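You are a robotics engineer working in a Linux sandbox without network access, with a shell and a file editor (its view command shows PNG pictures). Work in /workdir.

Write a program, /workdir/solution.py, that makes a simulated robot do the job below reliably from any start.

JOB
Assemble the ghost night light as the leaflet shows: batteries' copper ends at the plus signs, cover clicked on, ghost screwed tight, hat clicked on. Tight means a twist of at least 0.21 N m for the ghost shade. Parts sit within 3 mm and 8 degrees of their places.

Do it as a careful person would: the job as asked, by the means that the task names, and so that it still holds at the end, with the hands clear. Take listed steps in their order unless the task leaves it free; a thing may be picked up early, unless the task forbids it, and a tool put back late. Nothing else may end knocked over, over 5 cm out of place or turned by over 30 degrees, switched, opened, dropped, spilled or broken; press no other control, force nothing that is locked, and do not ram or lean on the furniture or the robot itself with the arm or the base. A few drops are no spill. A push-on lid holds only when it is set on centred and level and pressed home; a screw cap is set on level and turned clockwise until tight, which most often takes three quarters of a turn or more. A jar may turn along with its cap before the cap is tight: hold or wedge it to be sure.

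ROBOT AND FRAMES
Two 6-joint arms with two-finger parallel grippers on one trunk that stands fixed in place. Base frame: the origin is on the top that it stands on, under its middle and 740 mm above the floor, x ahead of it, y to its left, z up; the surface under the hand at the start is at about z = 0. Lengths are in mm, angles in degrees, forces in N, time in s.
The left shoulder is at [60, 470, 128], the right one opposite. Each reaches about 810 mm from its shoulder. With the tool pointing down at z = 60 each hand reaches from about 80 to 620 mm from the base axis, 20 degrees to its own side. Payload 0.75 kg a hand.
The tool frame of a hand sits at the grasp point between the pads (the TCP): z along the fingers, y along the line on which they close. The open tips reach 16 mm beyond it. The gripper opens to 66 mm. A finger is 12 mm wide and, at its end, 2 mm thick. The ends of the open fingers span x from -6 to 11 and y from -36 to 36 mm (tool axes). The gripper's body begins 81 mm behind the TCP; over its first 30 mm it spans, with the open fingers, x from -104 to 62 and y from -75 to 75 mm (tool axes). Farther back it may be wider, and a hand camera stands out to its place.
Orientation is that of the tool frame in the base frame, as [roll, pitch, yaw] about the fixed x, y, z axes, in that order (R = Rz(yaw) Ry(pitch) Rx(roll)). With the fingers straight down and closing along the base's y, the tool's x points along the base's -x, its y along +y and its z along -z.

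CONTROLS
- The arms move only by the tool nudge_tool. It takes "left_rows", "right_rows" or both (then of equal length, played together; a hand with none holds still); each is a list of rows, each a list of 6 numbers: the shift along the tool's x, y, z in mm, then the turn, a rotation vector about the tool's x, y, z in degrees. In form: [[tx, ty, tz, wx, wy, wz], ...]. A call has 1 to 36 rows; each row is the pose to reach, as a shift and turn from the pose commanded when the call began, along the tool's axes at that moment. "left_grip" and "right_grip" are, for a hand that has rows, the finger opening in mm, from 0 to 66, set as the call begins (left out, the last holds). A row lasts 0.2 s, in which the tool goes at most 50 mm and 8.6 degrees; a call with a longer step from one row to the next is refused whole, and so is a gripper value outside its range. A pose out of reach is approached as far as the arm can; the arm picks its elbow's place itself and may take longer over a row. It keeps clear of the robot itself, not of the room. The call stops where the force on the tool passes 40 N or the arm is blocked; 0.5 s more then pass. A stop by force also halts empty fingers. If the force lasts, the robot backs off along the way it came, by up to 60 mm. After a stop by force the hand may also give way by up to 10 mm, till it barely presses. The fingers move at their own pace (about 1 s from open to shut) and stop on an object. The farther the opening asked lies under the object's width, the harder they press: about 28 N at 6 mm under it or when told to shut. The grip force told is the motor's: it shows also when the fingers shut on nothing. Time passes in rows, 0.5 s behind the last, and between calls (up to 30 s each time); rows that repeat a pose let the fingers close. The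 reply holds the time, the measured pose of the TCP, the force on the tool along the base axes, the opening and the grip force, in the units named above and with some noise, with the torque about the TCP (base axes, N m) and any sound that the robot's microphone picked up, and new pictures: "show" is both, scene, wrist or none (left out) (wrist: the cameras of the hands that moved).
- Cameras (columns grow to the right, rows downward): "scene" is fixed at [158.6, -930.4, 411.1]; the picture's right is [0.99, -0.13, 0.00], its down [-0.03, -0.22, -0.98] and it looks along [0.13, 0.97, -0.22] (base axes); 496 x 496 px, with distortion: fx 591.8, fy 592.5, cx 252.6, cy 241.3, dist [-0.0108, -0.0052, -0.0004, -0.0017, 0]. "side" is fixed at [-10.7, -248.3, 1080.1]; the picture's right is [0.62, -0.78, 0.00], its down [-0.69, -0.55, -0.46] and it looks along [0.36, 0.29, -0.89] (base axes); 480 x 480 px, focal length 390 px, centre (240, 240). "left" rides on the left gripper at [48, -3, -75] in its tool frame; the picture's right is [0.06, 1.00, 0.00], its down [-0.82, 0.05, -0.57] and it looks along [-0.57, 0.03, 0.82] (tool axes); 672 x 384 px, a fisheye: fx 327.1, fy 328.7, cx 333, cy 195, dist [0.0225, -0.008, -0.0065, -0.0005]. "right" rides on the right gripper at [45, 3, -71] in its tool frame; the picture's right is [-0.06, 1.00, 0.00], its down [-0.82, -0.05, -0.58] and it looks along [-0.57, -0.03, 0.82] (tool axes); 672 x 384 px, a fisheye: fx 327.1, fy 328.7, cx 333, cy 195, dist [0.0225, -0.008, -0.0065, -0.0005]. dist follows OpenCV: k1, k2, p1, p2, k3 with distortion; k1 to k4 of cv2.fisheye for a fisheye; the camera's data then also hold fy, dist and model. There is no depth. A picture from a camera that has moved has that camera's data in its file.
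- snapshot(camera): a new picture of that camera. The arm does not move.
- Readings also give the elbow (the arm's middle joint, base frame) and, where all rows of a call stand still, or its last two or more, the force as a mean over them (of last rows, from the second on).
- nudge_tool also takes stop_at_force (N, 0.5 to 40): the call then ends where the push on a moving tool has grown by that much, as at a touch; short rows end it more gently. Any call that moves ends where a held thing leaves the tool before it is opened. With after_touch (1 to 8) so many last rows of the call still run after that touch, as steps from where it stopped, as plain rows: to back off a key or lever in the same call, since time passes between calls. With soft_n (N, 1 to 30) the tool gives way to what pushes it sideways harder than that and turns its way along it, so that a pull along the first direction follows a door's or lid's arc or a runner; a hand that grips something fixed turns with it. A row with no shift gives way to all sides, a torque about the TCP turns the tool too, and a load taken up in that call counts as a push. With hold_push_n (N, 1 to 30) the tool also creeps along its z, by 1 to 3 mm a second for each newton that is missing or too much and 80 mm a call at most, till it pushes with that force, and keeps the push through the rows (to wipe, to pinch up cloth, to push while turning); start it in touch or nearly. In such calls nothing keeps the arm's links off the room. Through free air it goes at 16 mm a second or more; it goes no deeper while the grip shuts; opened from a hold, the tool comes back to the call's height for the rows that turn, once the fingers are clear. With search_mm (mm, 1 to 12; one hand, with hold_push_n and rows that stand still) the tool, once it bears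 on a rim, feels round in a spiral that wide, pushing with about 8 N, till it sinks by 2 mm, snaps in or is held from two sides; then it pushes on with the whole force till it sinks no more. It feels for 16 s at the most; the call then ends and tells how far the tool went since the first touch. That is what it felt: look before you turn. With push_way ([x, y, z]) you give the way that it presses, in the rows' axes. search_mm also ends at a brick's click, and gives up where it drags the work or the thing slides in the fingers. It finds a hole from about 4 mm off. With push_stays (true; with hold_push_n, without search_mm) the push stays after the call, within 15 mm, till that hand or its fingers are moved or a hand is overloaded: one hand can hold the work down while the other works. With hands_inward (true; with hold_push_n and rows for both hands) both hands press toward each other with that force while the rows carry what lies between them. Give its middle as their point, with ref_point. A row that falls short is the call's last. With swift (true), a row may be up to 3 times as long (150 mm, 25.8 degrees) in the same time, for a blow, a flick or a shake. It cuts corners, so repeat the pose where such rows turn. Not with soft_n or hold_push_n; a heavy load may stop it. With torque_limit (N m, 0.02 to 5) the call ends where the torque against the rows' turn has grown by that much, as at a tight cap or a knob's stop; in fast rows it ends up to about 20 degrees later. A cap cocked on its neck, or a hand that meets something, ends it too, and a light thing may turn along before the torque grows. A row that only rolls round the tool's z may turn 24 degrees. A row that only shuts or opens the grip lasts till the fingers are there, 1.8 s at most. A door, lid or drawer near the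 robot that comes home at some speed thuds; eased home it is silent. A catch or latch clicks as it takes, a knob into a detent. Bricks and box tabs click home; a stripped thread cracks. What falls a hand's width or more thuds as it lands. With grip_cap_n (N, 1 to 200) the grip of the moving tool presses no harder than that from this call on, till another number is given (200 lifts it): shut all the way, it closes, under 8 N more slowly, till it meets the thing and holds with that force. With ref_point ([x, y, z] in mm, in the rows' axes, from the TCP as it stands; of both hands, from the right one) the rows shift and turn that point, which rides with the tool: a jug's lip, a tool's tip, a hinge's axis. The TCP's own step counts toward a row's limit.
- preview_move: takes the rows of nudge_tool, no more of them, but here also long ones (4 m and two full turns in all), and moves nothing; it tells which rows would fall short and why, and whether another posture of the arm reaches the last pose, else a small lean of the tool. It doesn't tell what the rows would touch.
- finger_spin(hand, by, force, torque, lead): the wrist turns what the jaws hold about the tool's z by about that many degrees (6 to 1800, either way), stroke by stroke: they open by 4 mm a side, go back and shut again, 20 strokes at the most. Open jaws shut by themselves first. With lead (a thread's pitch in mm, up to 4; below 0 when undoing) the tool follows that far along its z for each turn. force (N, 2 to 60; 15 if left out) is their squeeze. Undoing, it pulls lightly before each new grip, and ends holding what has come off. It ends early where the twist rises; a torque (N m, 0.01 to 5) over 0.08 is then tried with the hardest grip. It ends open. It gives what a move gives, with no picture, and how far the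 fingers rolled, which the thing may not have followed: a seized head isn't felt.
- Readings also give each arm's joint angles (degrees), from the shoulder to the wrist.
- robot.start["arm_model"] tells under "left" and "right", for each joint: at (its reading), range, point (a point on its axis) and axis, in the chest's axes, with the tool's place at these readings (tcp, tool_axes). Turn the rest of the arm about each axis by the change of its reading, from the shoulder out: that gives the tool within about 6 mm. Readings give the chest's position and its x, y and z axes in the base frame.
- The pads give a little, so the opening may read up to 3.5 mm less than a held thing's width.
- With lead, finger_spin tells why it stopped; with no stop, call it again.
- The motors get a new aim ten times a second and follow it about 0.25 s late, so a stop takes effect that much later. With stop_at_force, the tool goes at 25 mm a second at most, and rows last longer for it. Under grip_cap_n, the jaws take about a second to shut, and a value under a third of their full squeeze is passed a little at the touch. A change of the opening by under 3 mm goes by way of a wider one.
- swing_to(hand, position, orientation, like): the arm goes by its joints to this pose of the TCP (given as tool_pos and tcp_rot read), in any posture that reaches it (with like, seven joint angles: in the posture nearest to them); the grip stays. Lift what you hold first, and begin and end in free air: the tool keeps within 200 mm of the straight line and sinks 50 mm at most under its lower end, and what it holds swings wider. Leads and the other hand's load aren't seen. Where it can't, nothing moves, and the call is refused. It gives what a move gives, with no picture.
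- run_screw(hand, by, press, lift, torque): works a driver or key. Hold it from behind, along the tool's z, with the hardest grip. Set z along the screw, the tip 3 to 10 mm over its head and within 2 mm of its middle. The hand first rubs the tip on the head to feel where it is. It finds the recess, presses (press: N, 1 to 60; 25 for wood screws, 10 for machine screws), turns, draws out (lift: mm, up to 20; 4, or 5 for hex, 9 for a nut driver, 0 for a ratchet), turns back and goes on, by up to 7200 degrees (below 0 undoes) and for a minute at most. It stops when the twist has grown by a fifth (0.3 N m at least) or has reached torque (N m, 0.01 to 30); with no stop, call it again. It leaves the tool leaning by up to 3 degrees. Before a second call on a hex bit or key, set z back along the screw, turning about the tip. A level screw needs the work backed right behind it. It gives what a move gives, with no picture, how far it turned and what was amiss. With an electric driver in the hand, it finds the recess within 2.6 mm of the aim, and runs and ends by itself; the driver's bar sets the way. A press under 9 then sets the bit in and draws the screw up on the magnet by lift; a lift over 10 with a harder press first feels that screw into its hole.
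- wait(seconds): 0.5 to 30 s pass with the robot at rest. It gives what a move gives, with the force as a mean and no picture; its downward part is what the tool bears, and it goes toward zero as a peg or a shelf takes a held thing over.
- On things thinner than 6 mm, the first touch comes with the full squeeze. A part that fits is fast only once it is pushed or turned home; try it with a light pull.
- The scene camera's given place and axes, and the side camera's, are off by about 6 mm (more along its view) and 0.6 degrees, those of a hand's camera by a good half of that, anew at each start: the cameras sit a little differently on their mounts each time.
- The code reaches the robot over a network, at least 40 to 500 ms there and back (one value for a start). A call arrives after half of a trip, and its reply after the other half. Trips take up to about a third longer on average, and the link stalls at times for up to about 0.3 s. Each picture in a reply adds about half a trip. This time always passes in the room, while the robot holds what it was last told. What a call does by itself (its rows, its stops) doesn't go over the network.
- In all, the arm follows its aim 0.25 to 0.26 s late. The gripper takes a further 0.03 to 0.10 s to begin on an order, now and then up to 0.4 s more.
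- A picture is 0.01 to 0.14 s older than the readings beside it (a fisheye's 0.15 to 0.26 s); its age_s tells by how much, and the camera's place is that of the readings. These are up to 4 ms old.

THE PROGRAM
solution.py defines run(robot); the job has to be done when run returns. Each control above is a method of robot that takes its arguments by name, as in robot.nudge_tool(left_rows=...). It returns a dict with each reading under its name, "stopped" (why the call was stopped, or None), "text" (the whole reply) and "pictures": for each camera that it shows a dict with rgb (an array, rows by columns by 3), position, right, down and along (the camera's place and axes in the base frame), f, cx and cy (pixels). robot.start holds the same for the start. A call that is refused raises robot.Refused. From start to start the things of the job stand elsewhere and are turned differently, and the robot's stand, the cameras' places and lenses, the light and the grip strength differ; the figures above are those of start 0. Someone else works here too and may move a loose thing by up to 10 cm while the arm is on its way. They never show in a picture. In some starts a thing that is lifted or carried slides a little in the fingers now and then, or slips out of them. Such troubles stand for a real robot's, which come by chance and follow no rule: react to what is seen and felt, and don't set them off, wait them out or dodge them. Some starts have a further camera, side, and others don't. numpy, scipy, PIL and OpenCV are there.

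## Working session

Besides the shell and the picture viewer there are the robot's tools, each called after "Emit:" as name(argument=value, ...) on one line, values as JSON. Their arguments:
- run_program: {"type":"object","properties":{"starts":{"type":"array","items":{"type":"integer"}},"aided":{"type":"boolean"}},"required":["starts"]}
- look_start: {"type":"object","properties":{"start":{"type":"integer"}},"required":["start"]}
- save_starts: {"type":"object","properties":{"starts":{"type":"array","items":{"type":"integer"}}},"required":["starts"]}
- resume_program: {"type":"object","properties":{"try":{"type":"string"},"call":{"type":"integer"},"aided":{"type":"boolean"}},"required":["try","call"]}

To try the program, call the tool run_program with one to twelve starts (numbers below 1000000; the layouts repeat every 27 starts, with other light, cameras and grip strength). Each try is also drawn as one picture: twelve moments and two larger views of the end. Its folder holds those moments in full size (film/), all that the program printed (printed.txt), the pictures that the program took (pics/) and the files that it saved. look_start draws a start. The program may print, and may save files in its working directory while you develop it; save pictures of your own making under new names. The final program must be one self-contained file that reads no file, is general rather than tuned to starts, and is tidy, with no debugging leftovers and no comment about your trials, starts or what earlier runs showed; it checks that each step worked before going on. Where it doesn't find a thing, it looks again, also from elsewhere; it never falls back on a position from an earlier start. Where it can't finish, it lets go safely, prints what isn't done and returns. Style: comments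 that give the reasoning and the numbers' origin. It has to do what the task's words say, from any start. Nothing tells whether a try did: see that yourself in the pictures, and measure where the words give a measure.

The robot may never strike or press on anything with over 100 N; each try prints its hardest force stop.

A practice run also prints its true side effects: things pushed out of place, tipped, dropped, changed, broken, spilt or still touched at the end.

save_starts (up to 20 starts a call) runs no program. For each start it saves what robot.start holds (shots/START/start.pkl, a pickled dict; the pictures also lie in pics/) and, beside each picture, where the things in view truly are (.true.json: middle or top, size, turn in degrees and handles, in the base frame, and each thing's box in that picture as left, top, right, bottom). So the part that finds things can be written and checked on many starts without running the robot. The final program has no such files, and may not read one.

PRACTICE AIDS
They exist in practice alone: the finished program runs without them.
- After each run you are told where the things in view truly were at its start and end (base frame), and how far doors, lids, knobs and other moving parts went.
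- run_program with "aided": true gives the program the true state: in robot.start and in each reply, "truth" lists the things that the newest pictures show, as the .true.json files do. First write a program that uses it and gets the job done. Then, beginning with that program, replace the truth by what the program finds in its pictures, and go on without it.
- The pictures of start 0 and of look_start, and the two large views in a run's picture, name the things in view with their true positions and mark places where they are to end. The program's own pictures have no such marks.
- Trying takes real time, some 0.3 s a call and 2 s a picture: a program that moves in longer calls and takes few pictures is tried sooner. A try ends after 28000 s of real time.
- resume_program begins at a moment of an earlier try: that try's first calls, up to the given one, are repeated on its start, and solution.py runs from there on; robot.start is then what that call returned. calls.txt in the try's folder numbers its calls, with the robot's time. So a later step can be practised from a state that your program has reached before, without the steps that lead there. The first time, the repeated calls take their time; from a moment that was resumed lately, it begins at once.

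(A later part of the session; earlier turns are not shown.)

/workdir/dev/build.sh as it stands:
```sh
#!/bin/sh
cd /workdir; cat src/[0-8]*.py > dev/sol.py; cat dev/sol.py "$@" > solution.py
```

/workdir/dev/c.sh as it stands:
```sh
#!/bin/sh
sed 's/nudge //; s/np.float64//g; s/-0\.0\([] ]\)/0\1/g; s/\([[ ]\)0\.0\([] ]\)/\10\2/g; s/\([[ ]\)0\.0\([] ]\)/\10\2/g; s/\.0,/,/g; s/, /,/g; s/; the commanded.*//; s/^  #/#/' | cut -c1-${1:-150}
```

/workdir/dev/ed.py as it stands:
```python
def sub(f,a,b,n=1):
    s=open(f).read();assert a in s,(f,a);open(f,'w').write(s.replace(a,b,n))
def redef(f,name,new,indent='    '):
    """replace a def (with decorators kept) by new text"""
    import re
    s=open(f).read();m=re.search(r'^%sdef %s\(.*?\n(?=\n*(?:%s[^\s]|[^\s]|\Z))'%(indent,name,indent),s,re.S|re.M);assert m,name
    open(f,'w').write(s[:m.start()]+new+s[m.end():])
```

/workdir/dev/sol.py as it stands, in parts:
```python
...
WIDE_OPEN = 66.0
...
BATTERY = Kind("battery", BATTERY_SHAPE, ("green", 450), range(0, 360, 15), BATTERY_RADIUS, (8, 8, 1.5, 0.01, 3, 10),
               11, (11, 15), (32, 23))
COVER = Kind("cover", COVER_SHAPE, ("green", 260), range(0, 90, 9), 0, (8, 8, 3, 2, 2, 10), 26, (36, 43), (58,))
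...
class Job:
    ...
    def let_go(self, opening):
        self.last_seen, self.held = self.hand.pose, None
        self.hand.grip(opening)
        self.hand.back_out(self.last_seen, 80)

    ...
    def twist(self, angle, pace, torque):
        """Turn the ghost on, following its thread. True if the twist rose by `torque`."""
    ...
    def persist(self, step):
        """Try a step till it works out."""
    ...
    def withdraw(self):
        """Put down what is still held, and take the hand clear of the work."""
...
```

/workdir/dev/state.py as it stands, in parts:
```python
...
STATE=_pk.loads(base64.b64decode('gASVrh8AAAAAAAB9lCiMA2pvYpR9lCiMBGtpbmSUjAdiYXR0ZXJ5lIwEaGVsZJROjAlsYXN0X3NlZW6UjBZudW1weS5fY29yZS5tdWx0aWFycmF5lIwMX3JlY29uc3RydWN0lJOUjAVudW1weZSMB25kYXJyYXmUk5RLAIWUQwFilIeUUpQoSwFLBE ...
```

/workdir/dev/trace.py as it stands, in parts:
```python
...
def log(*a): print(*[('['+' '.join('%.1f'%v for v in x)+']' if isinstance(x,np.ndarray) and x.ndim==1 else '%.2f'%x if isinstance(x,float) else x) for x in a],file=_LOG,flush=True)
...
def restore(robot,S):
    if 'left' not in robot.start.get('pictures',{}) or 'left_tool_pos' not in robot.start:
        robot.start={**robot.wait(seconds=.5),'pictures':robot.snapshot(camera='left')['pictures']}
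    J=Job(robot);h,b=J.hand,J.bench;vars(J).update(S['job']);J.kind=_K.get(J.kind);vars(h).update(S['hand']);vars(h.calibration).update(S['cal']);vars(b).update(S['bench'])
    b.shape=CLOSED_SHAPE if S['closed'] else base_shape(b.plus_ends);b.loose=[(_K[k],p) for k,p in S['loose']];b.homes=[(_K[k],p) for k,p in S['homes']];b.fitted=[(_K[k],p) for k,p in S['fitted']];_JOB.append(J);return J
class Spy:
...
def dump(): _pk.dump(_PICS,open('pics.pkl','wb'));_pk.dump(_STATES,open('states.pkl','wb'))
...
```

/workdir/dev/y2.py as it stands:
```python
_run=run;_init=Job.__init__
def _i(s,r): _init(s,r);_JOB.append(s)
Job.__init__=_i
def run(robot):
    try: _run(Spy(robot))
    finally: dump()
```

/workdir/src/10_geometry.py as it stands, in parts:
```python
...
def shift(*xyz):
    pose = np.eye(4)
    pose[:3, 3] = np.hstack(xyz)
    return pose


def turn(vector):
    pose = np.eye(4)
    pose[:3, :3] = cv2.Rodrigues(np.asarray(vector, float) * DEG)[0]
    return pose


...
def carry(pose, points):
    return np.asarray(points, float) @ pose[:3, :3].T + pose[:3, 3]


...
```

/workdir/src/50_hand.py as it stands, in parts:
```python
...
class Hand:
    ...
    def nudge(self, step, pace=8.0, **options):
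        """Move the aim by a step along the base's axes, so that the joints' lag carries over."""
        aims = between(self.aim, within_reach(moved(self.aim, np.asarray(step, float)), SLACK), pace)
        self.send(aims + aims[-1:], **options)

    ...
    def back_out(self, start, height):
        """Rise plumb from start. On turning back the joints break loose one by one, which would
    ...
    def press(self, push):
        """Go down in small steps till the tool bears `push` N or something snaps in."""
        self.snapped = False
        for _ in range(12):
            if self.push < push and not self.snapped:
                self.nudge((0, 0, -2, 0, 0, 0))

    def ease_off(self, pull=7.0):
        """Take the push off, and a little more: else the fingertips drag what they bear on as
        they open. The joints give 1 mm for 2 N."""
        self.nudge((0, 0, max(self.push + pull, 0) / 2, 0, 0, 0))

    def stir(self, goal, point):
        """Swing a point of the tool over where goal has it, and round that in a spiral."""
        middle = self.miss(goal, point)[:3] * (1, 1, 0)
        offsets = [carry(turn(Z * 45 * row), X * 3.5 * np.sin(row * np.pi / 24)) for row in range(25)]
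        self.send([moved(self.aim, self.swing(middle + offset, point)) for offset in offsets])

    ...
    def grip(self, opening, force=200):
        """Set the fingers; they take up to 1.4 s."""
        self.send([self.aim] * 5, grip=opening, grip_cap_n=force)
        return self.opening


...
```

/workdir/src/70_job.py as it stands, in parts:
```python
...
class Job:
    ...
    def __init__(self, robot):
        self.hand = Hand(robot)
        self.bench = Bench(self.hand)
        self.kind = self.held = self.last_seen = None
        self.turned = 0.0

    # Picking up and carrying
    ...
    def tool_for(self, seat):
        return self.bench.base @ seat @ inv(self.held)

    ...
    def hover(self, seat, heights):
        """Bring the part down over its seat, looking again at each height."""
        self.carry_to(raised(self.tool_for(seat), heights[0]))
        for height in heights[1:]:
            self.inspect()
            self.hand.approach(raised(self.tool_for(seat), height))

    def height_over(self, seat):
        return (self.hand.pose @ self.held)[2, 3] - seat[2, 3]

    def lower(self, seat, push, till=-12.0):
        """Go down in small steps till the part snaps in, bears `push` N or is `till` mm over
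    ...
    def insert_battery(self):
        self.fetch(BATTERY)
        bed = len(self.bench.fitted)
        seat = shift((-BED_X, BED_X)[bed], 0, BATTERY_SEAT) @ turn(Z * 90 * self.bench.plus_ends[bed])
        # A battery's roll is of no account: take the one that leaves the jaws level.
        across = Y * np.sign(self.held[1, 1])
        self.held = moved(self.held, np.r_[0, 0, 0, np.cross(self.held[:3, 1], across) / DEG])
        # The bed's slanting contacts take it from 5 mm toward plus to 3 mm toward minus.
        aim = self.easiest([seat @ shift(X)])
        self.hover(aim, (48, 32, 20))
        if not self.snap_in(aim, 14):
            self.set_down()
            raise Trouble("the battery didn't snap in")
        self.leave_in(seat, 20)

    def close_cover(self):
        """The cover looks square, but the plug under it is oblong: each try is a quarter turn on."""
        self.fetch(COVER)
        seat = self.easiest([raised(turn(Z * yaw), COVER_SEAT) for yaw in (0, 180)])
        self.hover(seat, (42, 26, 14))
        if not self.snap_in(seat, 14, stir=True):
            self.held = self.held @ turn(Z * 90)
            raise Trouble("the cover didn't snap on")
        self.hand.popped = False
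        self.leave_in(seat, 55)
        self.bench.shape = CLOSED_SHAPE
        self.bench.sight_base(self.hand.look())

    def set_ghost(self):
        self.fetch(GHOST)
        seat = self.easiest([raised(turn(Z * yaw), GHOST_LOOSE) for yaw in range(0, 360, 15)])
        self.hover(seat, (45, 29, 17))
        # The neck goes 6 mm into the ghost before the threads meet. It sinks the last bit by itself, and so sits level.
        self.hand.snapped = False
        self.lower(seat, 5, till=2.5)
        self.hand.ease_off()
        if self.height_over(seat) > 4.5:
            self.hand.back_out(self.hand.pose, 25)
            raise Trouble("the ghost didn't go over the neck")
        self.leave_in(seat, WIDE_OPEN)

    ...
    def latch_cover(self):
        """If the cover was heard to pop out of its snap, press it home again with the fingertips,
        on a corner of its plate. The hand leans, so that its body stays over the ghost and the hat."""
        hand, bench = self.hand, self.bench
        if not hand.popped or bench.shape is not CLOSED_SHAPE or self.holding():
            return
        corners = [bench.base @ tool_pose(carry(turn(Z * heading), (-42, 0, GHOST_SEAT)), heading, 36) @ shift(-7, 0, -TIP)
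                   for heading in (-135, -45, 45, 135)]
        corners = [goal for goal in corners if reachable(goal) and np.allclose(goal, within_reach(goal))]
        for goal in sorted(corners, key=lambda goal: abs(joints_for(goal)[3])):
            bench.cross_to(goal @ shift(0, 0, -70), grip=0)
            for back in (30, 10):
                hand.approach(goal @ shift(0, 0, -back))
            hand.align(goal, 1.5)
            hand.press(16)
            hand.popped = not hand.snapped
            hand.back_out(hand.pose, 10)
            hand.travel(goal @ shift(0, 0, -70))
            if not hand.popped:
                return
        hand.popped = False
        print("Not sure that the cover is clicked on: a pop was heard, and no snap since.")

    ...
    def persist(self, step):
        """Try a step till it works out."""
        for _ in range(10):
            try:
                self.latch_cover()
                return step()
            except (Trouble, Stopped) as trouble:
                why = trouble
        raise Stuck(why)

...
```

```bash
cd /workdir && cat > /tmp/e.py <<'EOF'
from ed import *
f='src/70_job.py'
redef(f,'snap_in','''    def seat_cover(self, seat, push):
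        """If the cover's plug catches on the rim, stir it. If it is in and doesn't snap, the jaws
        hold it askew: open them, and press on its plate with their tips."""
        hand = self.hand
        if not self.lower(seat, 4) and self.height_over(seat) > 2:
            hand.stir(self.tool_for(seat), self.held[:3, 3])
        if not self.lower(seat, push) and self.height_over(seat) < 2.5:
            hand.ease_off(0)
            hand.grip(55)
            if not hand.press(push + 6):
                hand.ease_off()
                hand.grip(0)

    def snap_in(self, seat, push):
        """Press the part home, or lift it off again. The snaps take about half of the `push` allowed."""
        hand = self.hand
        hand.snapped = False
        (self.seat_cover if self.kind is COVER else self.lower)(seat, push)
        # A pull would lift a battery in its clips.
        hand.ease_off(0 if self.kind is BATTERY else 7)
        if not hand.snapped:
            hand.back_out(hand.pose, 25)
        return hand.snapped
''')
sub(f,'self.snap_in(aim, 14)','self.snap_in(aim, 17)')
sub(f,'self.snap_in(seat, 14, stir=True)','self.snap_in(seat, 14)')
sub(f,'''        self.hover(seat, (45, 29, 17))
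        if not self.snap_in(seat, 8):
''','''        # The hat catches on the ghost's knob from about 1.3 mm off: each further try aims a little to another side.
        aim = shift(carry(turn(Z * 137 * self.attempt), X * 1.2 * bool(self.attempt))) @ seat
        self.hover(aim, (45, 29, 17))
        if not self.snap_in(aim, 8):
''')
sub(f,'for _ in range(10):\n            try:','for self.attempt in range(10):\n            try:')
sub(f,'        self.turned = 0.0\n','        self.turned = self.attempt = 0\n')
f='src/50_hand.py'
sub(f,'''        """Go down in small steps till the tool bears `push` N or something snaps in."""''','''        """Go down in small steps till the tool bears `push` N or something snaps in. True if it snapped."""''')
sub(f,'''                self.nudge((0, 0, -2, 0, 0, 0))
''','''                self.nudge((0, 0, -2, 0, 0, 0))
        return self.snapped
''')
sub('src/70_job.py','''            hand.press(16)
            hand.popped = not hand.snapped
''','''            hand.popped = not hand.press(16)
''')
EOF
./py /tmp/e.py && dev/build.sh dev/trace.py dev/y2.py && cat dev/rest.py dev/only.py dev/mkstate.py dev/drop.py dev/drops.py; grep -n "CHECKED" -B3 runs/040_start31/log.txt | grep -E "CHECKED|#" | cut -c1-120
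```

```text
def run(robot):
    robot=Spy(robot);J=restore(robot,STATE)
    steps=[J.insert_battery]*2+[J.close_cover,J.set_ghost,J.screw_ghost,J.put_hat,J.latch_cover]
    n=len(J.bench.fitted)+(J.turned>700)
    try:
        for s in steps[n:n+globals().get('ONLY',9)]: J.persist(s)
    except Stuck as e: print('GAVE UP',e)
    finally: dump()
ONLY=1
import sys,pickle,base64
A=pickle.load(open('runs/%s/states.pkl'%sys.argv[1],'rb'));S=A[int(sys.argv[2])]
S.setdefault('homes',next(s for s in A.values() if s['loose'])['loose'])
open('dev/state.py','w').write("import base64\nSTATE=_pk.loads(base64.b64decode(%r))\n"%base64.b64encode(pickle.dumps(S)).decode())
# drop the parts named in DROPS near the end of their first carry
_hover=Job.hover
def _h(s,seat,heights):
    if s.kind.name in DROPS:
        DROPS.remove(s.kind.name);g=np.random.default_rng(int(s.hand.reply['time']*10)+SEED)
        off=carry(turn(Z*g.uniform(0,360)),X*g.uniform(0,{'battery':55,'cover':80,'ghost':75,'hat':50}[s.kind.name]))
        s.carry_to(shift(off)@raised(s.tool_for(seat),heights[0]+g.uniform(-10,15)))
        s.hand.grip(66);s.hand.nudge((0,0,25,0,0,0));s.hand.grip(0);s.hand.look();log('DROP #%d'%s.hand.robot.n,s.kind.name,off);raise Stopped('dropped')
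    _hover(s,seat,heights)
Job.hover=_h
DROPS=['battery','battery','cover','ghost','hat'];SEED=0
69-  #60 t88 nudge [-0.0 -0.2 -4.0 0.1 -0.0 -0.2]  @ [299.0 180.1 39.0] F [1, 1, -9] M [-30, -13, 4] g 20.20  
70-  #61 t90 nudge [0.8 3.1 -68.1 -0.0 -0.0 0.0]  @ [300.7 178.8 108.0] F [2, -1, -8] M [-18, -25, -4] g 20.20  
72:CHECKED battery []
125-  #107 t138 nudge [0.5 0.1 -4.0 0.0 0.1 -0.1]  @ [328.6 181.7 41.8] F [1, 0, -8] M [-27, -18, 0] g 20.20  
126-  #108 t140 nudge [1.0 2.8 -69.8 -0.0 0.0 -0.0]  @ [330.6 179.5 111.2] F [1, 0, -8] M [-16, -27, -4] g 20.20  
128:CHECKED battery []
166-  #140 t176 nudge [0.7 0.4 -4.0 -0.1 0.2 -0.2]  @ [313.9 180.9 65.1] F [1, 0, -8] M [-26, -11, 3] g 55.60  
167-  #141 t178 nudge [2.8 2.3 -66.8 0.0 -0.0 0.0]  @ [315.7 179.9 131.7] F [0, 0, -8] M [-20, -24, -1] g 55.60  
169:CHECKED cover []
212-  #179 t220 nudge [-0.5 -1.0 -4.0 0.4 0.0 0.3]  @ [311.8 183.9 118.4] F [1, 0, -7] M [-18, -26, -3] g 65.90  
213-  #180 t222 nudge [-10.1 1.7 -68.6 -0.0 0.0 -0.0]  @ [313.4 182.4 184.0] F [1, -1, -7] M [-13, -27, -1] g 65.90  
215:CHECKED ghost []
318-  #273 t371 nudge [-0.3 0.2 -4.0 0.0 -0.0 0.0]  @ [311.1 185.6 153.5] F [-4, 4, -7] M [-20, -27, 1] g 38.10  
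319-  #274 t373 nudge [-2.5 3.8 -69.9 -0.0 -0.0 0.0]  @ [313.6 184.1 216.0] F [0, -1, -8] M [-18, -27, 0] g 38.10  
321:CHECKED hat []
```

```bash
cd /workdir && for s in 37 33 30; do grep -E "CHECKED battery" -B2 runs/040_start$s/log.txt | grep -oE "^  #[0-9]+" | tail -1; done; tail -3 runs/040_start37/calls.txt
```

```text
  #112
  #106
  #122
367 508.4 s nudge_tool
368 508.5 s snapshot
369 511.0 s nudge_tool
```

```bash
cd /workdir && ./py dev/mkstate.py 040_start37 113 && dev/build.sh dev/trace.py dev/state.py dev/rest.py dev/only.py
```

```text
(no output)
```

Emit:
resume_program(try="040_start37", call=113, aided=true)

```text
start 37: the program ran to its end; ended at 327 s after 134 calls; force stops 0; side effects: none; picture: runs/041_start37/film.png
truly, at the start (base frame, mm): green battery middle [187.0, 131.0, 7.0], turned 36.0 degrees; green battery middle [264.0, 7.0, 7.0], turned 119.0 degrees; bulb cover middle [326.0, 381.0, 11.0], turned 29.0 degrees; ghost shade middle [372.0, 30.0, 48.0], turned 146.0 degrees; witch hat middle [189.0, 9.0, 23.0], turned -74.0 degrees; potion stand middle [316.0, -297.0, 10.0], turned -90.0 degrees; eyeball stopper middle [211.0, -359.0, 25.0], turned -90.0 degrees; leaflet middle [595.0, -297.0, 133.0], turned -90.0 degrees; pumpkin stopper middle [211.0, -315.0, 26.0], turned -90.0 degrees; leaflet middle [604.0, 286.0, 133.0], turned -84.0 degrees; night light base middle [311.0, 183.0, 15.0], turned -90.0 degrees; oval potion bottle middle [211.0, -212.0, 35.0], turned -110.0 degrees; round potion bottle middle [366.0, -132.0, 35.0], turned -70.0 degrees; six-sided potion bottle middle [211.0, -137.0, 35.0], turned -75.0 degrees; square potion bottle middle [291.0, -92.0, 35.0], turned -115.0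 degrees
truly, at the end (base frame, mm): green battery middle [295.0, 184.0, 18.0], turned -91.0 degrees; green battery middle [325.0, 184.0, 18.0], turned -91.0 degrees; bulb cover middle [310.0, 184.0, 36.0], turned -90.0 degrees; ghost shade middle [372.0, 30.0, 48.0], turned 146.0 degrees; witch hat middle [189.0, 9.0, 23.0], turned -74.0 degrees; night light base middle [310.0, 184.0, 15.0], turned -90.0 degrees; potion stand middle [316.0, -297.0, 10.0], turned -90.0 degrees; eyeball stopper middle [211.0, -359.0, 25.0], turned -90.0 degrees; leaflet middle [595.0, -297.0, 133.0], turned -90.0 degrees; square potion bottle middle [291.0, -92.0, 35.0], turned -115.0 degrees; pumpkin stopper middle [211.0, -315.0, 26.0], turned -90.0 degrees; leaflet middle [604.0, 286.0, 133.0], turned -84.0 degrees; round potion bottle middle [366.0, -132.0, 35.0], turned -70.0 degrees; six-sided potion bottle middle [211.0, -137.0, 35.0], turned -75.0 degrees; oval potion bottle middle [211.0, -212.0, 35.0], turned -110.0 degrees
```

```bash
cd /workdir && ls -d runs/04*; grep -E "LOWER" -B14 runs/041*/log.txt | dev/c.sh | cut -c1-150
```

```text
runs/040_start30
runs/040_start31
runs/040_start32
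runs/040_start33
runs/040_start34
runs/040_start35
runs/040_start36
runs/040_start37
runs/041_start37
#25 t197 [-0.2 0 2.0 0 0 0]  @ [315.7 188.1 54.6] F [2,-2,6] M [33,18,-3] g 39.10  
#26 t198 [0 0 2.0 0 0 0]  @ [315.7 187.8 53.7] F [2,-2,11] M [29,35,0] g 39.10  
#27 t204 [0.4 0.2 0 -0.1 0.1 0]  @ [315.4 187.4 53.5] F [0,-2,9] M [-1,-14,0] g 39.10  
#28 t205 [-0.1 -0.1 2.0 0 0 0]  @ [315.4 187.5 53.5] F [2,-3,12] M [34,14,2] g 39.10  
#29 t206 [-0.1 -0.1 2.0 0 0 0]  @ [315.4 187.4 53.5] F [2,-4,18] M [50,21,6] g 39.10  
#30 t207 [-0.1 -0.1 2.0 0 0 0]  @ [315.5 187.3 53.5] F [3,-2,22] M [52,35,7] g 39.10  
#31 t208 [0.7 0.5 -12.0 0 0 0]  @ [313.9 189.3 53.9] F [-1,2,0] M [-52,-38,0] g 39.10  
#32 t209 [0.2 0.2 -4.0 0 0 0]  @ [312.4 191.0 54.3] F [-2,2,-3] M [-41,-31,-2] g 39.10  
#33 t210 [-2.0 0.4 -4.0 -0.1 -0.7 0]  @ [312.4 191.1 56.1] F [-6,8,-5] M [-36,-14,3] g 39.10  
#34 t211 [-2.2 0.4 -4.0 -0.1 -0.7 -0.1]  @ [312.8 190.8 56.4] F [-3,3,-7] M [19,4,-4] g 39.10  
#35 t212 [-1.8 0.3 -4.0 0 -0.6 0]  @ [313.3 190.2 57.2] F [-1,1,-8] M [24,18,-2] g 39.10  
#36 t213 [-1.1 0.2 -4.0 0 -0.3 0]  @ [315.5 187.8 59.5] F [-1,0,-10] M [-28,-22,1] g 39.10  
#37 t214 [2.1 -0.1 -4.0 0.1 0.6 -0.3]  @ [314.5 189.1 64.6] F [0,0,-10] M [-23,-30,-4] g 39.10  
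#38 t215 [0.5 0.6 -14.4 0 0 0]  @ [314.9 188.1 78.4] F [0,0,-10] M [-24,-29,-7] g 39.10  
LOWER cover False [-1.4 0 28.5 0.7 0.7 0.1] [([309,183,66.0],0,1),([310,183,15.0],-90,0)]
--
#65 t246 [-0.1 0.1 2.0 0 0 0]  @ [315.2 189.0 49.7] F [-1,0,14] M [55,53,9] g 55.70  
#66 t247 [-0.1 0.1 2.0 0 0 0]  @ [315.4 188.8 49.6] F [-1,2,20] M [65,66,14] g 55.90  
#67 t248 [-0.1 0.1 2.0 0 0 0]  @ [315.6 188.6 49.6] F [2,-2,24] M [81,80,14] g 56.20  
#68 t249 [-0.1 0.1 2.0 0 0 0]  @ [316.0 188.1 49.7] F [2,-2,27] M [93,82,16] g 56.20  
#69 t250 [0.6 -0.4 -14.4 0 0 0]  @ [314.2 190.3 49.9] F [-7,7,-1] M [-27,-30,2] g 55.30  
#70 t252 [0 0 0 0 0 0] {'grip_cap_n': 200,'left_grip': 0.0} @ [314.9 189.3 50.6] F [-1,1,0] M [-15,0,3] g 39.10  
#71 t253 [0 0 -0.9 0 0 0]  @ [314.9 189.3 50.6] F [-1,2,0] M [-13,-2,0] g 39.10  
#72 t254 [0.2 -0.1 -4.0 0 0 0]  @ [314.9 189.3 50.7] F [-1,4,-9] M [-58,-41,-4] g 39.10  
#73 t255 [0.2 -0.1 -4.0 0 0 0]  @ [314.9 189.5 51.9] F [-1,2,-11] M [-74,-55,-1] g 39.10  
#74 t256 [0.1 0.1 -4.0 -0.1 0 0]  @ [315.3 189.2 53.2] F [1,0,-13] M [-78,-62,-3] g 39.10  
#75 t257 [0 -0.3 -4.0 0.1 0 0]  @ [315.1 189.4 55.2] F [2,-4,-16] M [-70,-82,-4] g 39.10  
#76 t258 [0.1 0 -4.0 0 0 -0.1]  @ [314.5 190.4 58.3] F [4,-4,-11] M [-44,-47,-1] g 39.10  {'heard': 'pop'}
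#77 t259 [0.1 1.2 -4.0 -0.4 0 -0.1]  @ [312.2 192.0 60.8] F [0,1,-10] M [-26,-28,-7] g 39.10  
#78 t260 [0.6 -0.3 -15.0 0 0 0]  @ [313.3 191.2 76.1] F [1,0,-10] M [-27,-30,-3] g 39.10  
LOWER cover False [-2.8 2.9 26.4 -0.1 1.0 -0.1] [([308,186,62.0],-90,1),([311,184,15.0],-90,0)]
--
#90 t275 [0.3 0.1 2.0 -0.1 0.1 0]  @ [315.0 188.6 56.4] F [-1,1,4] M [-1,2,1] g 39.10  
#91 t276 [-0.1 0.1 2.0 -0.1 0 0]  @ [314.6 188.7 55.3] F [2,-2,5] M [29,26,1] g 39.10  
#92 t277 [-0.3 0.3 2.0 -0.1 -0.1 0]  @ [314.6 188.7 55.0] F [3,-3,9] M [46,39,11] g 39.10  
#93 t282 [-0.3 0.5 0 -0.1 -0.1 0]  @ [316.4 187.7 54.4] F [8,-9,13] M [25,27,12] g 39.10  
#94 t284 [-0.1 -0.1 2.0 0 0 0]  @ [316.5 187.7 54.4] F [7,-9,17] M [36,41,9] g 39.10  
#95 t284 [-0.1 -0.1 2.0 0 0 0]  @ [316.6 187.5 54.4] F [6,-7,20] M [41,46,12] g 39.10  
#96 t286 [0.4 0.5 -10.9 0 0 0]  @ [314.3 190.0 54.4] F [-2,2,-1] M [-51,-37,2] g 39.10  
#97 t287 [0.2 0.2 -4.0 0 0 0]  @ [313.2 191.5 55.3] F [-2,2,-4] M [-38,-31,1] g 39.10  
#98 t288 [-1.7 0.2 -4.0 0 -0.5 0]  @ [313.4 191.2 58.4] F [-6,7,-6] M [-28,-25,-1] g 39.10  
#99 t289 [-1.5 0.4 -4.0 0 -0.5 -0.1]  @ [314.7 190.0 60.0] F [-3,4,-6] M [-25,-9,4] g 39.10  
#100 t290 [0.2 0.1 -4.0 0 0 -0.1]  @ [314.9 190.1 62.1] F [3,-4,-5] M [24,10,-2] g 39.10  
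#101 t291 [0.2 -0.1 -4.0 0.1 0 0]  @ [315.0 190.0 63.2] F [2,-3,-8] M [-26,-30,-6] g 39.10  
#102 t292 [0.3 -0.1 -4.0 0.1 0.1 -0.1]  @ [313.6 191.5 66.6] F [-2,2,-10] M [-20,-30,-9] g 39.10  
#103 t293 [0.3 0.6 -12.9 0 0 0]  @ [313.8 191.0 78.6] F [0,1,-10] M [-20,-34,-7] g 39.10  
LOWER cover False [-2.2 2.6 27.7 0.5 0.7 0.1] [([309,186,65.0],0,2),([311,184,15.0],-90,0)]
--
#111 t303 [-0.3 0.1 2.0 0 -0.1 0.1]  @ [315.8 189.1 68.2] F [1,-2,6] M [37,19,-3] g 39.10  
#112 t304 [-0.4 -0.1 2.0 0.1 -0.1 0.1]  @ [315.9 189.2 67.1] F [3,-2,6] M [31,19,-6] g 39.10  
#113 t305 [-0.5 -0.1 2.0 0.1 -0.1 0.1]  @ [314.3 189.2 63.4] F [2,-4,5] M [32,16,-3] g 39.10  
#114 t306 [0.5 0.7 2.0 -0.2 0.2 -0.1]  @ [315.0 188.7 61.2] F [-1,-1,5] M [39,14,-3] g 39.10  
#115 t307 [0.3 0 2.0 0 0.1 -0.1]  @ [315.5 189.0 60.0] F [1,-2,6] M [37,19,-2] g 39.10  
#116 t308 [-0.1 -0.1 2.0 0 0 0]  @ [316.0 189.2 58.5] F [1,-2,6] M [38,18,0] g 39.10  
#117 t309 [-0.5 -0.2 2.0 0.1 -0.1 0]  @ [315.8 189.5 57.2] F [2,-2,6] M [32,17,1] g 39.10  
#118 t310 [-0.6 0.1 2.0 0 -0.1 0]  @ [315.0 190.2 54.2] F [1,0,7] M [31,17,0] g 39.10  
#119 t311 [0 0.1 2.0 0 0 0]  @ [315.3 189.9 52.8] F [2,-3,6] M [33,20,-4] g 39.10  
#120 t312 [0 0.1 2.0 0 0 0]  @ [315.5 189.6 51.0] F [2,-3,7] M [39,28,-2] g 39.10  
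#121 t313 [0 0.1 2.0 0 0 0]  @ [315.5 189.5 50.8] F [0,-1,12] M [56,52,0] g 39.10  
#122 t314 [0 0.1 2.0 0 0 0]  @ [315.7 189.3 50.7] F [1,0,16] M [74,74,0] g 39.10  
#123 t316 [0 0.1 2.0 0 0 0]  @ [315.7 189.5 49.8] F [1,0,16] M [86,75,11] g 39.30  {'heard': 'snap'}
#124 t317 [0.2 -0.3 -8.9 0 0 0]  @ [314.8 189.5 49.7] F [-1,2,-1] M [-33,-40,-2] g 39.30  
LOWER cover True [-0.3 0.5 -0.8 -1.4 -0.2 0.2] [([310,184,37.0],-90,0),([310,184,15.0],-90,0)]
```

```bash
cd /workdir && grep -E "#(5[5-9]|6[0-5]) " runs/041*/log.txt | dev/c.sh | cut -c1-150;  grep -E "LOWER cover" -B16 runs/040_start37/log.txt | dev/c.sh | cut -c1-150 | sed -n 19,36p; grep -h "heard" runs/040*/log.txt | grep -oE "'heard.*" | sort | uniq -c
```

```text
#55 t235 [-0.2 -0.8 2.0 0.2 0 0.1]  @ [315.0 188.5 52.6] F [-1,0,6] M [21,17,6] g 39.10  
#56 t236 [-0.1 0.1 2.0 0 0 0]  @ [315.2 188.5 51.3] F [1,-2,6] M [29,28,5] g 39.10  
#57 t237 [-0.1 0.1 2.0 0 0 0]  @ [315.1 188.3 50.3] F [1,-2,10] M [52,44,6] g 39.10  
#58 t238 [-0.1 0.1 2.0 0 0 0]  @ [315.2 188.2 50.1] F [1,-2,14] M [72,67,2] g 39.10  
#59 t239 [-0.1 0.1 2.0 0 0 0]  @ [315.4 188.0 50.0] F [0,-3,17] M [84,89,14] g 39.10  
#60 t240 [-0.1 0.1 2.0 0 0 0]  @ [315.8 187.8 49.7] F [1,-2,23] M [103,101,16] g 39.30  
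#61 t241 [0.4 -0.2 -8.8 0 0 0]  @ [315.1 188.5 49.9] F [-5,4,2] M [-23,-17,2] g 39.10  
#62 t243 [0 0 0 0 0 0] {'grip_cap_n': 200,'left_grip': 55.0} @ [314.8 189.0 49.9] F [-4,4,2] M [-27,-21,2] g 55.30  {'heard': 'snap'}
#63 t244 [-0.1 0.1 2.0 0 0 0]  @ [315.0 189.2 49.8] F [-3,3,4] M [-2,1,2] g 55.30  
#64 t245 [-0.1 0.1 2.0 0 0 0]  @ [315.0 189.2 49.7] F [-2,2,9] M [35,39,7] g 55.30  
#65 t246 [-0.1 0.1 2.0 0 0 0]  @ [315.2 189.0 49.7] F [-1,0,14] M [55,53,9] g 55.70  
#159 t218 [0.6 -0.1 2.0 0 0.1 0.4]  @ [315.0 188.6 58.0] F [2,-3,6] M [38,20,0] g 39.10  
#160 t219 [-0.3 -0.1 2.0 0 -0.1 -0.1]  @ [314.9 189.1 56.0] F [1,-2,6] M [37,20,0] g 39.10  
#161 t220 [-0.2 -0.4 2.0 0.1 -0.1 -0.2]  @ [315.4 188.7 54.0] F [0,-3,7] M [35,18,-1] g 39.10  
#162 t221 [0 0.1 2.0 -0.1 0 -0.1]  @ [315.7 188.7 52.7] F [0,-3,7] M [37,15,0] g 39.10  
#163 t222 [0.1 -0.1 2.0 0 0 0]  @ [315.3 188.9 50.8] F [2,-2,7] M [33,23,2] g 39.10  
#164 t223 [0.1 -0.1 2.0 0 0 0]  @ [315.3 188.9 50.3] F [-1,1,10] M [57,44,5] g 39.10  
#165 t224 [0.1 -0.1 2.0 0 0 0]  @ [315.8 188.6 49.9] F [0,0,17] M [81,80,8] g 39.10  
#166 t225 [0.1 -0.1 2.0 0 0 0]  @ [316.0 188.3 49.7] F [0,-2,21] M [104,101,5] g 39.30  
#167 t226 [-0.4 0.4 -11.4 0 0 0]  @ [315.0 189.5 49.8] F [-3,3,-2] M [-33,-32,3] g 39.10  
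#168 t227 [-0.1 0.1 -4.0 0 0 0]  @ [314.5 189.9 50.9] F [-1,3,-5] M [-41,-28,4] g 39.10  
#169 t228 [-0.3 -0.5 -4.0 0.2 -0.1 0.3]  @ [314.1 190.3 52.8] F [-4,6,-4] M [-33,-25,-1] g 39.10  
#170 t229 [-0.5 -1.1 -4.0 0.4 -0.1 0.1]  @ [314.1 191.1 54.3] F [0,0,-4] M [10,24,9] g 39.10  
#171 t230 [-0.2 -1.9 -4.0 0.6 0 -0.3]  @ [315.2 190.3 55.9] F [-2,3,-8] M [-21,-33,-10] g 39.10  
#172 t231 [0.2 -0.7 -4.0 0.2 0.1 -0.3]  @ [315.8 189.2 58.3] F [0,2,-9] M [-24,-28,-11] g 39.10  
#173 t232 [0 0.5 -4.0 -0.1 0.1 0.1]  @ [315.1 190.2 61.3] F [0,1,-10] M [-20,-33,-11] g 39.10  
#174 t234 [-0.5 0.2 -13.7 0 0 0]  @ [315.0 189.9 74.9] F [0,1,-10] M [-23,-31,-9] g 39.10  
LOWER cover False [-1.2 1.2 25.5 0 0.5 0.1] []
--
     32 'heard': 'snap'}
```

```bash
cd /workdir && cat > /tmp/e.py <<'EOF'
from ed import *
f='src/70_job.py'
sub(f,'if not hand.press(push + 6):','if not (hand.snapped or hand.press(push + 6)):')
EOF
./py /tmp/e.py && dev/build.sh dev/trace.py dev/state.py dev/rest.py dev/only.py
```

```text
(no output)
```

Emit:
resume_program(try="040_start37", call=113, aided=true)

```text
start 37: the program ran to its end; ended at 251 s after 68 calls; force stops 0; side effects: none; picture: runs/042_start37/film.png
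truly, at the start (base frame, mm): green battery middle [187.0, 131.0, 7.0], turned 36.0 degrees; green battery middle [264.0, 7.0, 7.0], turned 119.0 degrees; bulb cover middle [326.0, 381.0, 11.0], turned 29.0 degrees; ghost shade middle [372.0, 30.0, 48.0], turned 146.0 degrees; witch hat middle [189.0, 9.0, 23.0], turned -74.0 degrees; potion stand middle [316.0, -297.0, 10.0], turned -90.0 degrees; eyeball stopper middle [211.0, -359.0, 25.0], turned -90.0 degrees; leaflet middle [595.0, -297.0, 133.0], turned -90.0 degrees; pumpkin stopper middle [211.0, -315.0, 26.0], turned -90.0 degrees; leaflet middle [604.0, 286.0, 133.0], turned -84.0 degrees; night light base middle [311.0, 183.0, 15.0], turned -90.0 degrees; oval potion bottle middle [211.0, -212.0, 35.0], turned -110.0 degrees; round potion bottle middle [366.0, -132.0, 35.0], turned -70.0 degrees; six-sided potion bottle middle [211.0, -137.0, 35.0], turned -75.0 degrees; square potion bottle middle [291.0, -92.0, 35.0], turned -115.0 degrees
truly, at the end (base frame, mm): green battery middle [295.0, 184.0, 18.0], turned -91.0 degrees; green battery middle [325.0, 184.0, 18.0], turned -91.0 degrees; bulb cover middle [310.0, 184.0, 36.0], turned 90.0 degrees; ghost shade middle [372.0, 30.0, 48.0], turned 146.0 degrees; witch hat middle [189.0, 9.0, 23.0], turned -74.0 degrees; night light base middle [310.0, 184.0, 15.0], turned -90.0 degrees; potion stand middle [316.0, -297.0, 10.0], turned -90.0 degrees; eyeball stopper middle [211.0, -359.0, 25.0], turned -90.0 degrees; leaflet middle [595.0, -297.0, 133.0], turned -90.0 degrees; square potion bottle middle [291.0, -92.0, 35.0], turned -115.0 degrees; pumpkin stopper middle [211.0, -315.0, 26.0], turned -90.0 degrees; leaflet middle [604.0,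 286.0, 133.0], turned -84.0 degrees; round potion bottle middle [366.0, -132.0, 35.0], turned -70.0 degrees; six-sided potion bottle middle [211.0, -137.0, 35.0], turned -75.0 degrees; oval potion bottle middle [211.0, -212.0, 35.0], turned -110.0 degrees
```

```bash
cd /workdir && grep -E "LOWER cover True" -B7 -A10 runs/042*/log.txt | dev/c.sh | cut -c1-150; grep -c LOWER runs/042*/log.txt; grep -n "^twist" -B3 runs/040_start31/log.txt | tail -12 | dev/c.sh | cut -c1-170
```

```text
#52 t234 [0.3 -0.4 2.0 0.1 0.1 -0.1]  @ [315.8 190.0 56.6] F [0,1,4] M [17,14,-3] g 39.10  
#53 t235 [0.6 -0.3 2.0 0.1 0.1 0]  @ [315.3 188.9 54.3] F [0,-1,5] M [35,20,-1] g 39.10  
#54 t236 [-0.3 0.1 2.0 0 -0.1 0.3]  @ [315.5 188.8 52.5] F [0,-1,6] M [30,15,-6] g 39.10  
#55 t237 [0 -0.1 2.0 0 0 0]  @ [315.9 188.5 50.3] F [4,-4,8] M [44,33,-3] g 39.10  
#56 t238 [0 -0.1 2.0 0 0 0]  @ [315.9 188.5 49.9] F [4,-4,13] M [71,61,-2] g 39.10  
#57 t239 [0 -0.1 2.0 0 0 0]  @ [315.5 188.9 49.2] F [2,-2,15] M [81,70,7] g 39.30  {'heard': 'snap'}
#58 t240 [-0.2 0.3 -8.4 0 0 0]  @ [315.1 189.4 49.2] F [-3,2,-2] M [-28,-32,-4] g 39.10  
LOWER cover True [-0.4 0.2 -0.1 -1.2 -0.3 0.3] [([310,183,37.0],90,1),([310,183,15.0],-90,1)]
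#59 t242 [0 0 0 0 0 0] {'grip_cap_n': 200,'left_grip': 55.0} @ [315.3 189.3 49.2] F [3,-2,2] M [-11,4,8] g 55.10  
#60 t243 [0 0.3 -4.0 -0.1 0 -0.3]  @ [313.6 192.4 49.5] F [-4,3,-3] M [-30,-27,-8] g 55.30  
#61 t244 [0.4 -3.2 -4.1 1.0 0.1 -0.2]  @ [313.6 192.1 49.7] F [-1,1,-4] M [33,21,-6] g 55.30  
#62 t245 [0.3 -3.0 -4.1 1.0 0.1 0.2]  @ [315.2 188.6 52.6] F [-1,3,-5] M [17,29,5] g 55.30  
#63 t246 [-0.6 0.6 -4.0 -0.2 -0.1 0.3]  @ [315.1 188.3 53.3] F [0,-1,-9] M [-21,-31,-2] g 55.30  
#64 t247 [-0.9 0.8 -4.0 -0.2 -0.2 -0.3]  @ [315.3 189.2 58.1] F [-1,1,-9] M [-26,-28,-2] g 55.30  
#65 t248 [-0.3 0.1 -4.0 0 -0.1 -0.2]  @ [315.2 189.5 62.0] F [2,0,-9] M [-32,-15,2] g 55.30  
#66 t250 [-1.5 0.3 -67.2 0 0 0]  @ [316.3 188.4 129.0] F [1,1,-10] M [-30,-25,2] g 55.30  
spot 11 COVER [-0.3 0.9 0 0 0 -0.1] z 26.02 m 1.00 s 0.91 
CHECKED cover [([310,184,36.0],90,0)]
2
242-  #207 t276 [0 0 0 0 0 -0.8]  @ [314.1 183.6 96.1] F [0,1,1] M [-24,-9,-3] g 53.20  
243:twist False ((358.7873468548505),8,0.15) False 652.70 []
--
249-  #213 t288 [0 0 0 0 0 0] {'grip_cap_n': 8,'left_grip': 0.0} @ [314.9 182.0 94.9] F [-5,3,1] M [-21,-25,-2] g 53.20  
250-  #214 t289 [0 0 0.4 0 0 32.3] {'torque_limit': 0.15} @ [314.5 181.9 94.5] F [0,-3,4] M [8,-5,5] g 53.20  
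251-  #215 t290 [0 0 0 0 0 -0.9]  @ [314.4 181.9 94.5] F [1,-3,4] M [22,17,-5] g 53.20  
252:twist False ((32.2962075539225),8,0.15) False 684.45 []
--
258-  #221 t298 [0 0.1 2.0 0 0 0]  @ [314.4 182.7 94.0] F [2,-5,14] M [33,42,-1] g 52.90  
259-  #222 t309 [0 0 0.5 0 0 43.0] {'torque_limit': 0.265} @ [314.1 182.6 93.8] F [-1,3,0] M [-38,-13,4] g 52.90 stopped in row 26 (left hand): the to
260-  #223 t310 [-0.3 -0.1 3.1 -0.1 0.2 -0.8]  @ [314.4 182.1 93.6] F [3,-5,10] M [40,21,-1] g 52.90  
261:twist True (43,1.25,0.265) False 713.46 []
```

```bash
cd /workdir && ./py dev/mkstate.py 040_start31 223 && cat > dev/pop.py <<'EOF'
def run(robot):
    robot=Spy(robot);J=restore(robot,STATE);h=J.hand
    try:
        for _ in range(4):
            if not h.popped: J.twist(20,2,1.0)
        log('POPPED',h.popped)
        h.ease_off(0)
        J.let_go(WIDE_OPEN)
        for s in (J.screw_ghost,J.put_hat): J.persist(s)
        h.popped=True
        J.persist(J.latch_cover)
        J.withdraw()
    except Stuck as e: print('GAVE UP',e)
    finally: dump()
EOF
dev/build.sh dev/trace.py dev/state.py dev/pop.py
```

```text
(no output)
```

Emit:
resume_program(try="040_start31", call=223, aided=true)

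```text
start 31: the program ran to its end; ended at 881 s after 446 calls; force stops 0; side effects: none; picture: runs/043_start31/film.png
truly, at the start (base frame, mm): green battery middle [170.0, 170.0, 7.0], turned 1.0 degrees; green battery middle [271.0, 264.0, 7.0], turned -121.0 degrees; bulb cover middle [341.0, 335.0, 11.0], turned -11.0 degrees; ghost shade middle [417.0, 6.0, 48.0], turned -117.0 degrees; witch hat middle [198.0, 44.0, 23.0], turned 160.0 degrees; square potion bottle middle [291.0, -92.0, 35.0], turned -115.0 degrees; round potion bottle middle [366.0, -132.0, 35.0], turned -70.0 degrees; six-sided potion bottle middle [211.0, -137.0, 35.0], turned -75.0 degrees; night light base middle [311.0, 183.0, 15.0], turned -90.0 degrees; oval potion bottle middle [211.0, -212.0, 35.0], turned -110.0 degrees; leaflet middle [610.0, 275.0, 133.0], turned -88.0 degrees; potion stand middle [316.0, -297.0, 10.0], turned -90.0 degrees; pumpkin stopper middle [211.0, -315.0, 26.0], turned -90.0 degrees; eyeball stopper middle [211.0, -360.0, 25.0], turned -90.0 degrees
truly, at the end (base frame, mm): green battery middle [297.0, 182.0, 17.0], turned -89.0 degrees; green battery middle [327.0, 182.0, 17.0], turned -91.0 degrees; bulb cover middle [312.0, 182.0, 36.0], turned -90.0 degrees; ghost shade middle [312.0, 182.0, 82.0], turned -105.0 degrees; witch hat middle [198.0, 44.0, 23.0], turned 160.0 degrees; night light base middle [312.0, 182.0, 15.0], turned -90.0 degrees; eyeball stopper middle [211.0, -360.0, 25.0], turned -90.0 degrees; pumpkin stopper middle [211.0, -315.0, 26.0], turned -90.0 degrees; potion stand middle [316.0, -297.0, 10.0], turned -90.0 degrees; square potion bottle middle [291.0, -92.0, 35.0], turned -115.0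 degrees; leaflet middle [610.0, 275.0, 133.0], turned -88.0 degrees; oval potion bottle middle [211.0, -212.0, 35.0], turned -110.0 degrees; leaflet middle [595.0, -297.0, 133.0], turned -90.0 degrees; round potion bottle middle [366.0, -132.0, 35.0], turned -70.0 degrees; six-sided potion bottle middle [211.0, -137.0, 35.0], turned -75.0 degrees
GAVE UP the ghost didn't come tight
```

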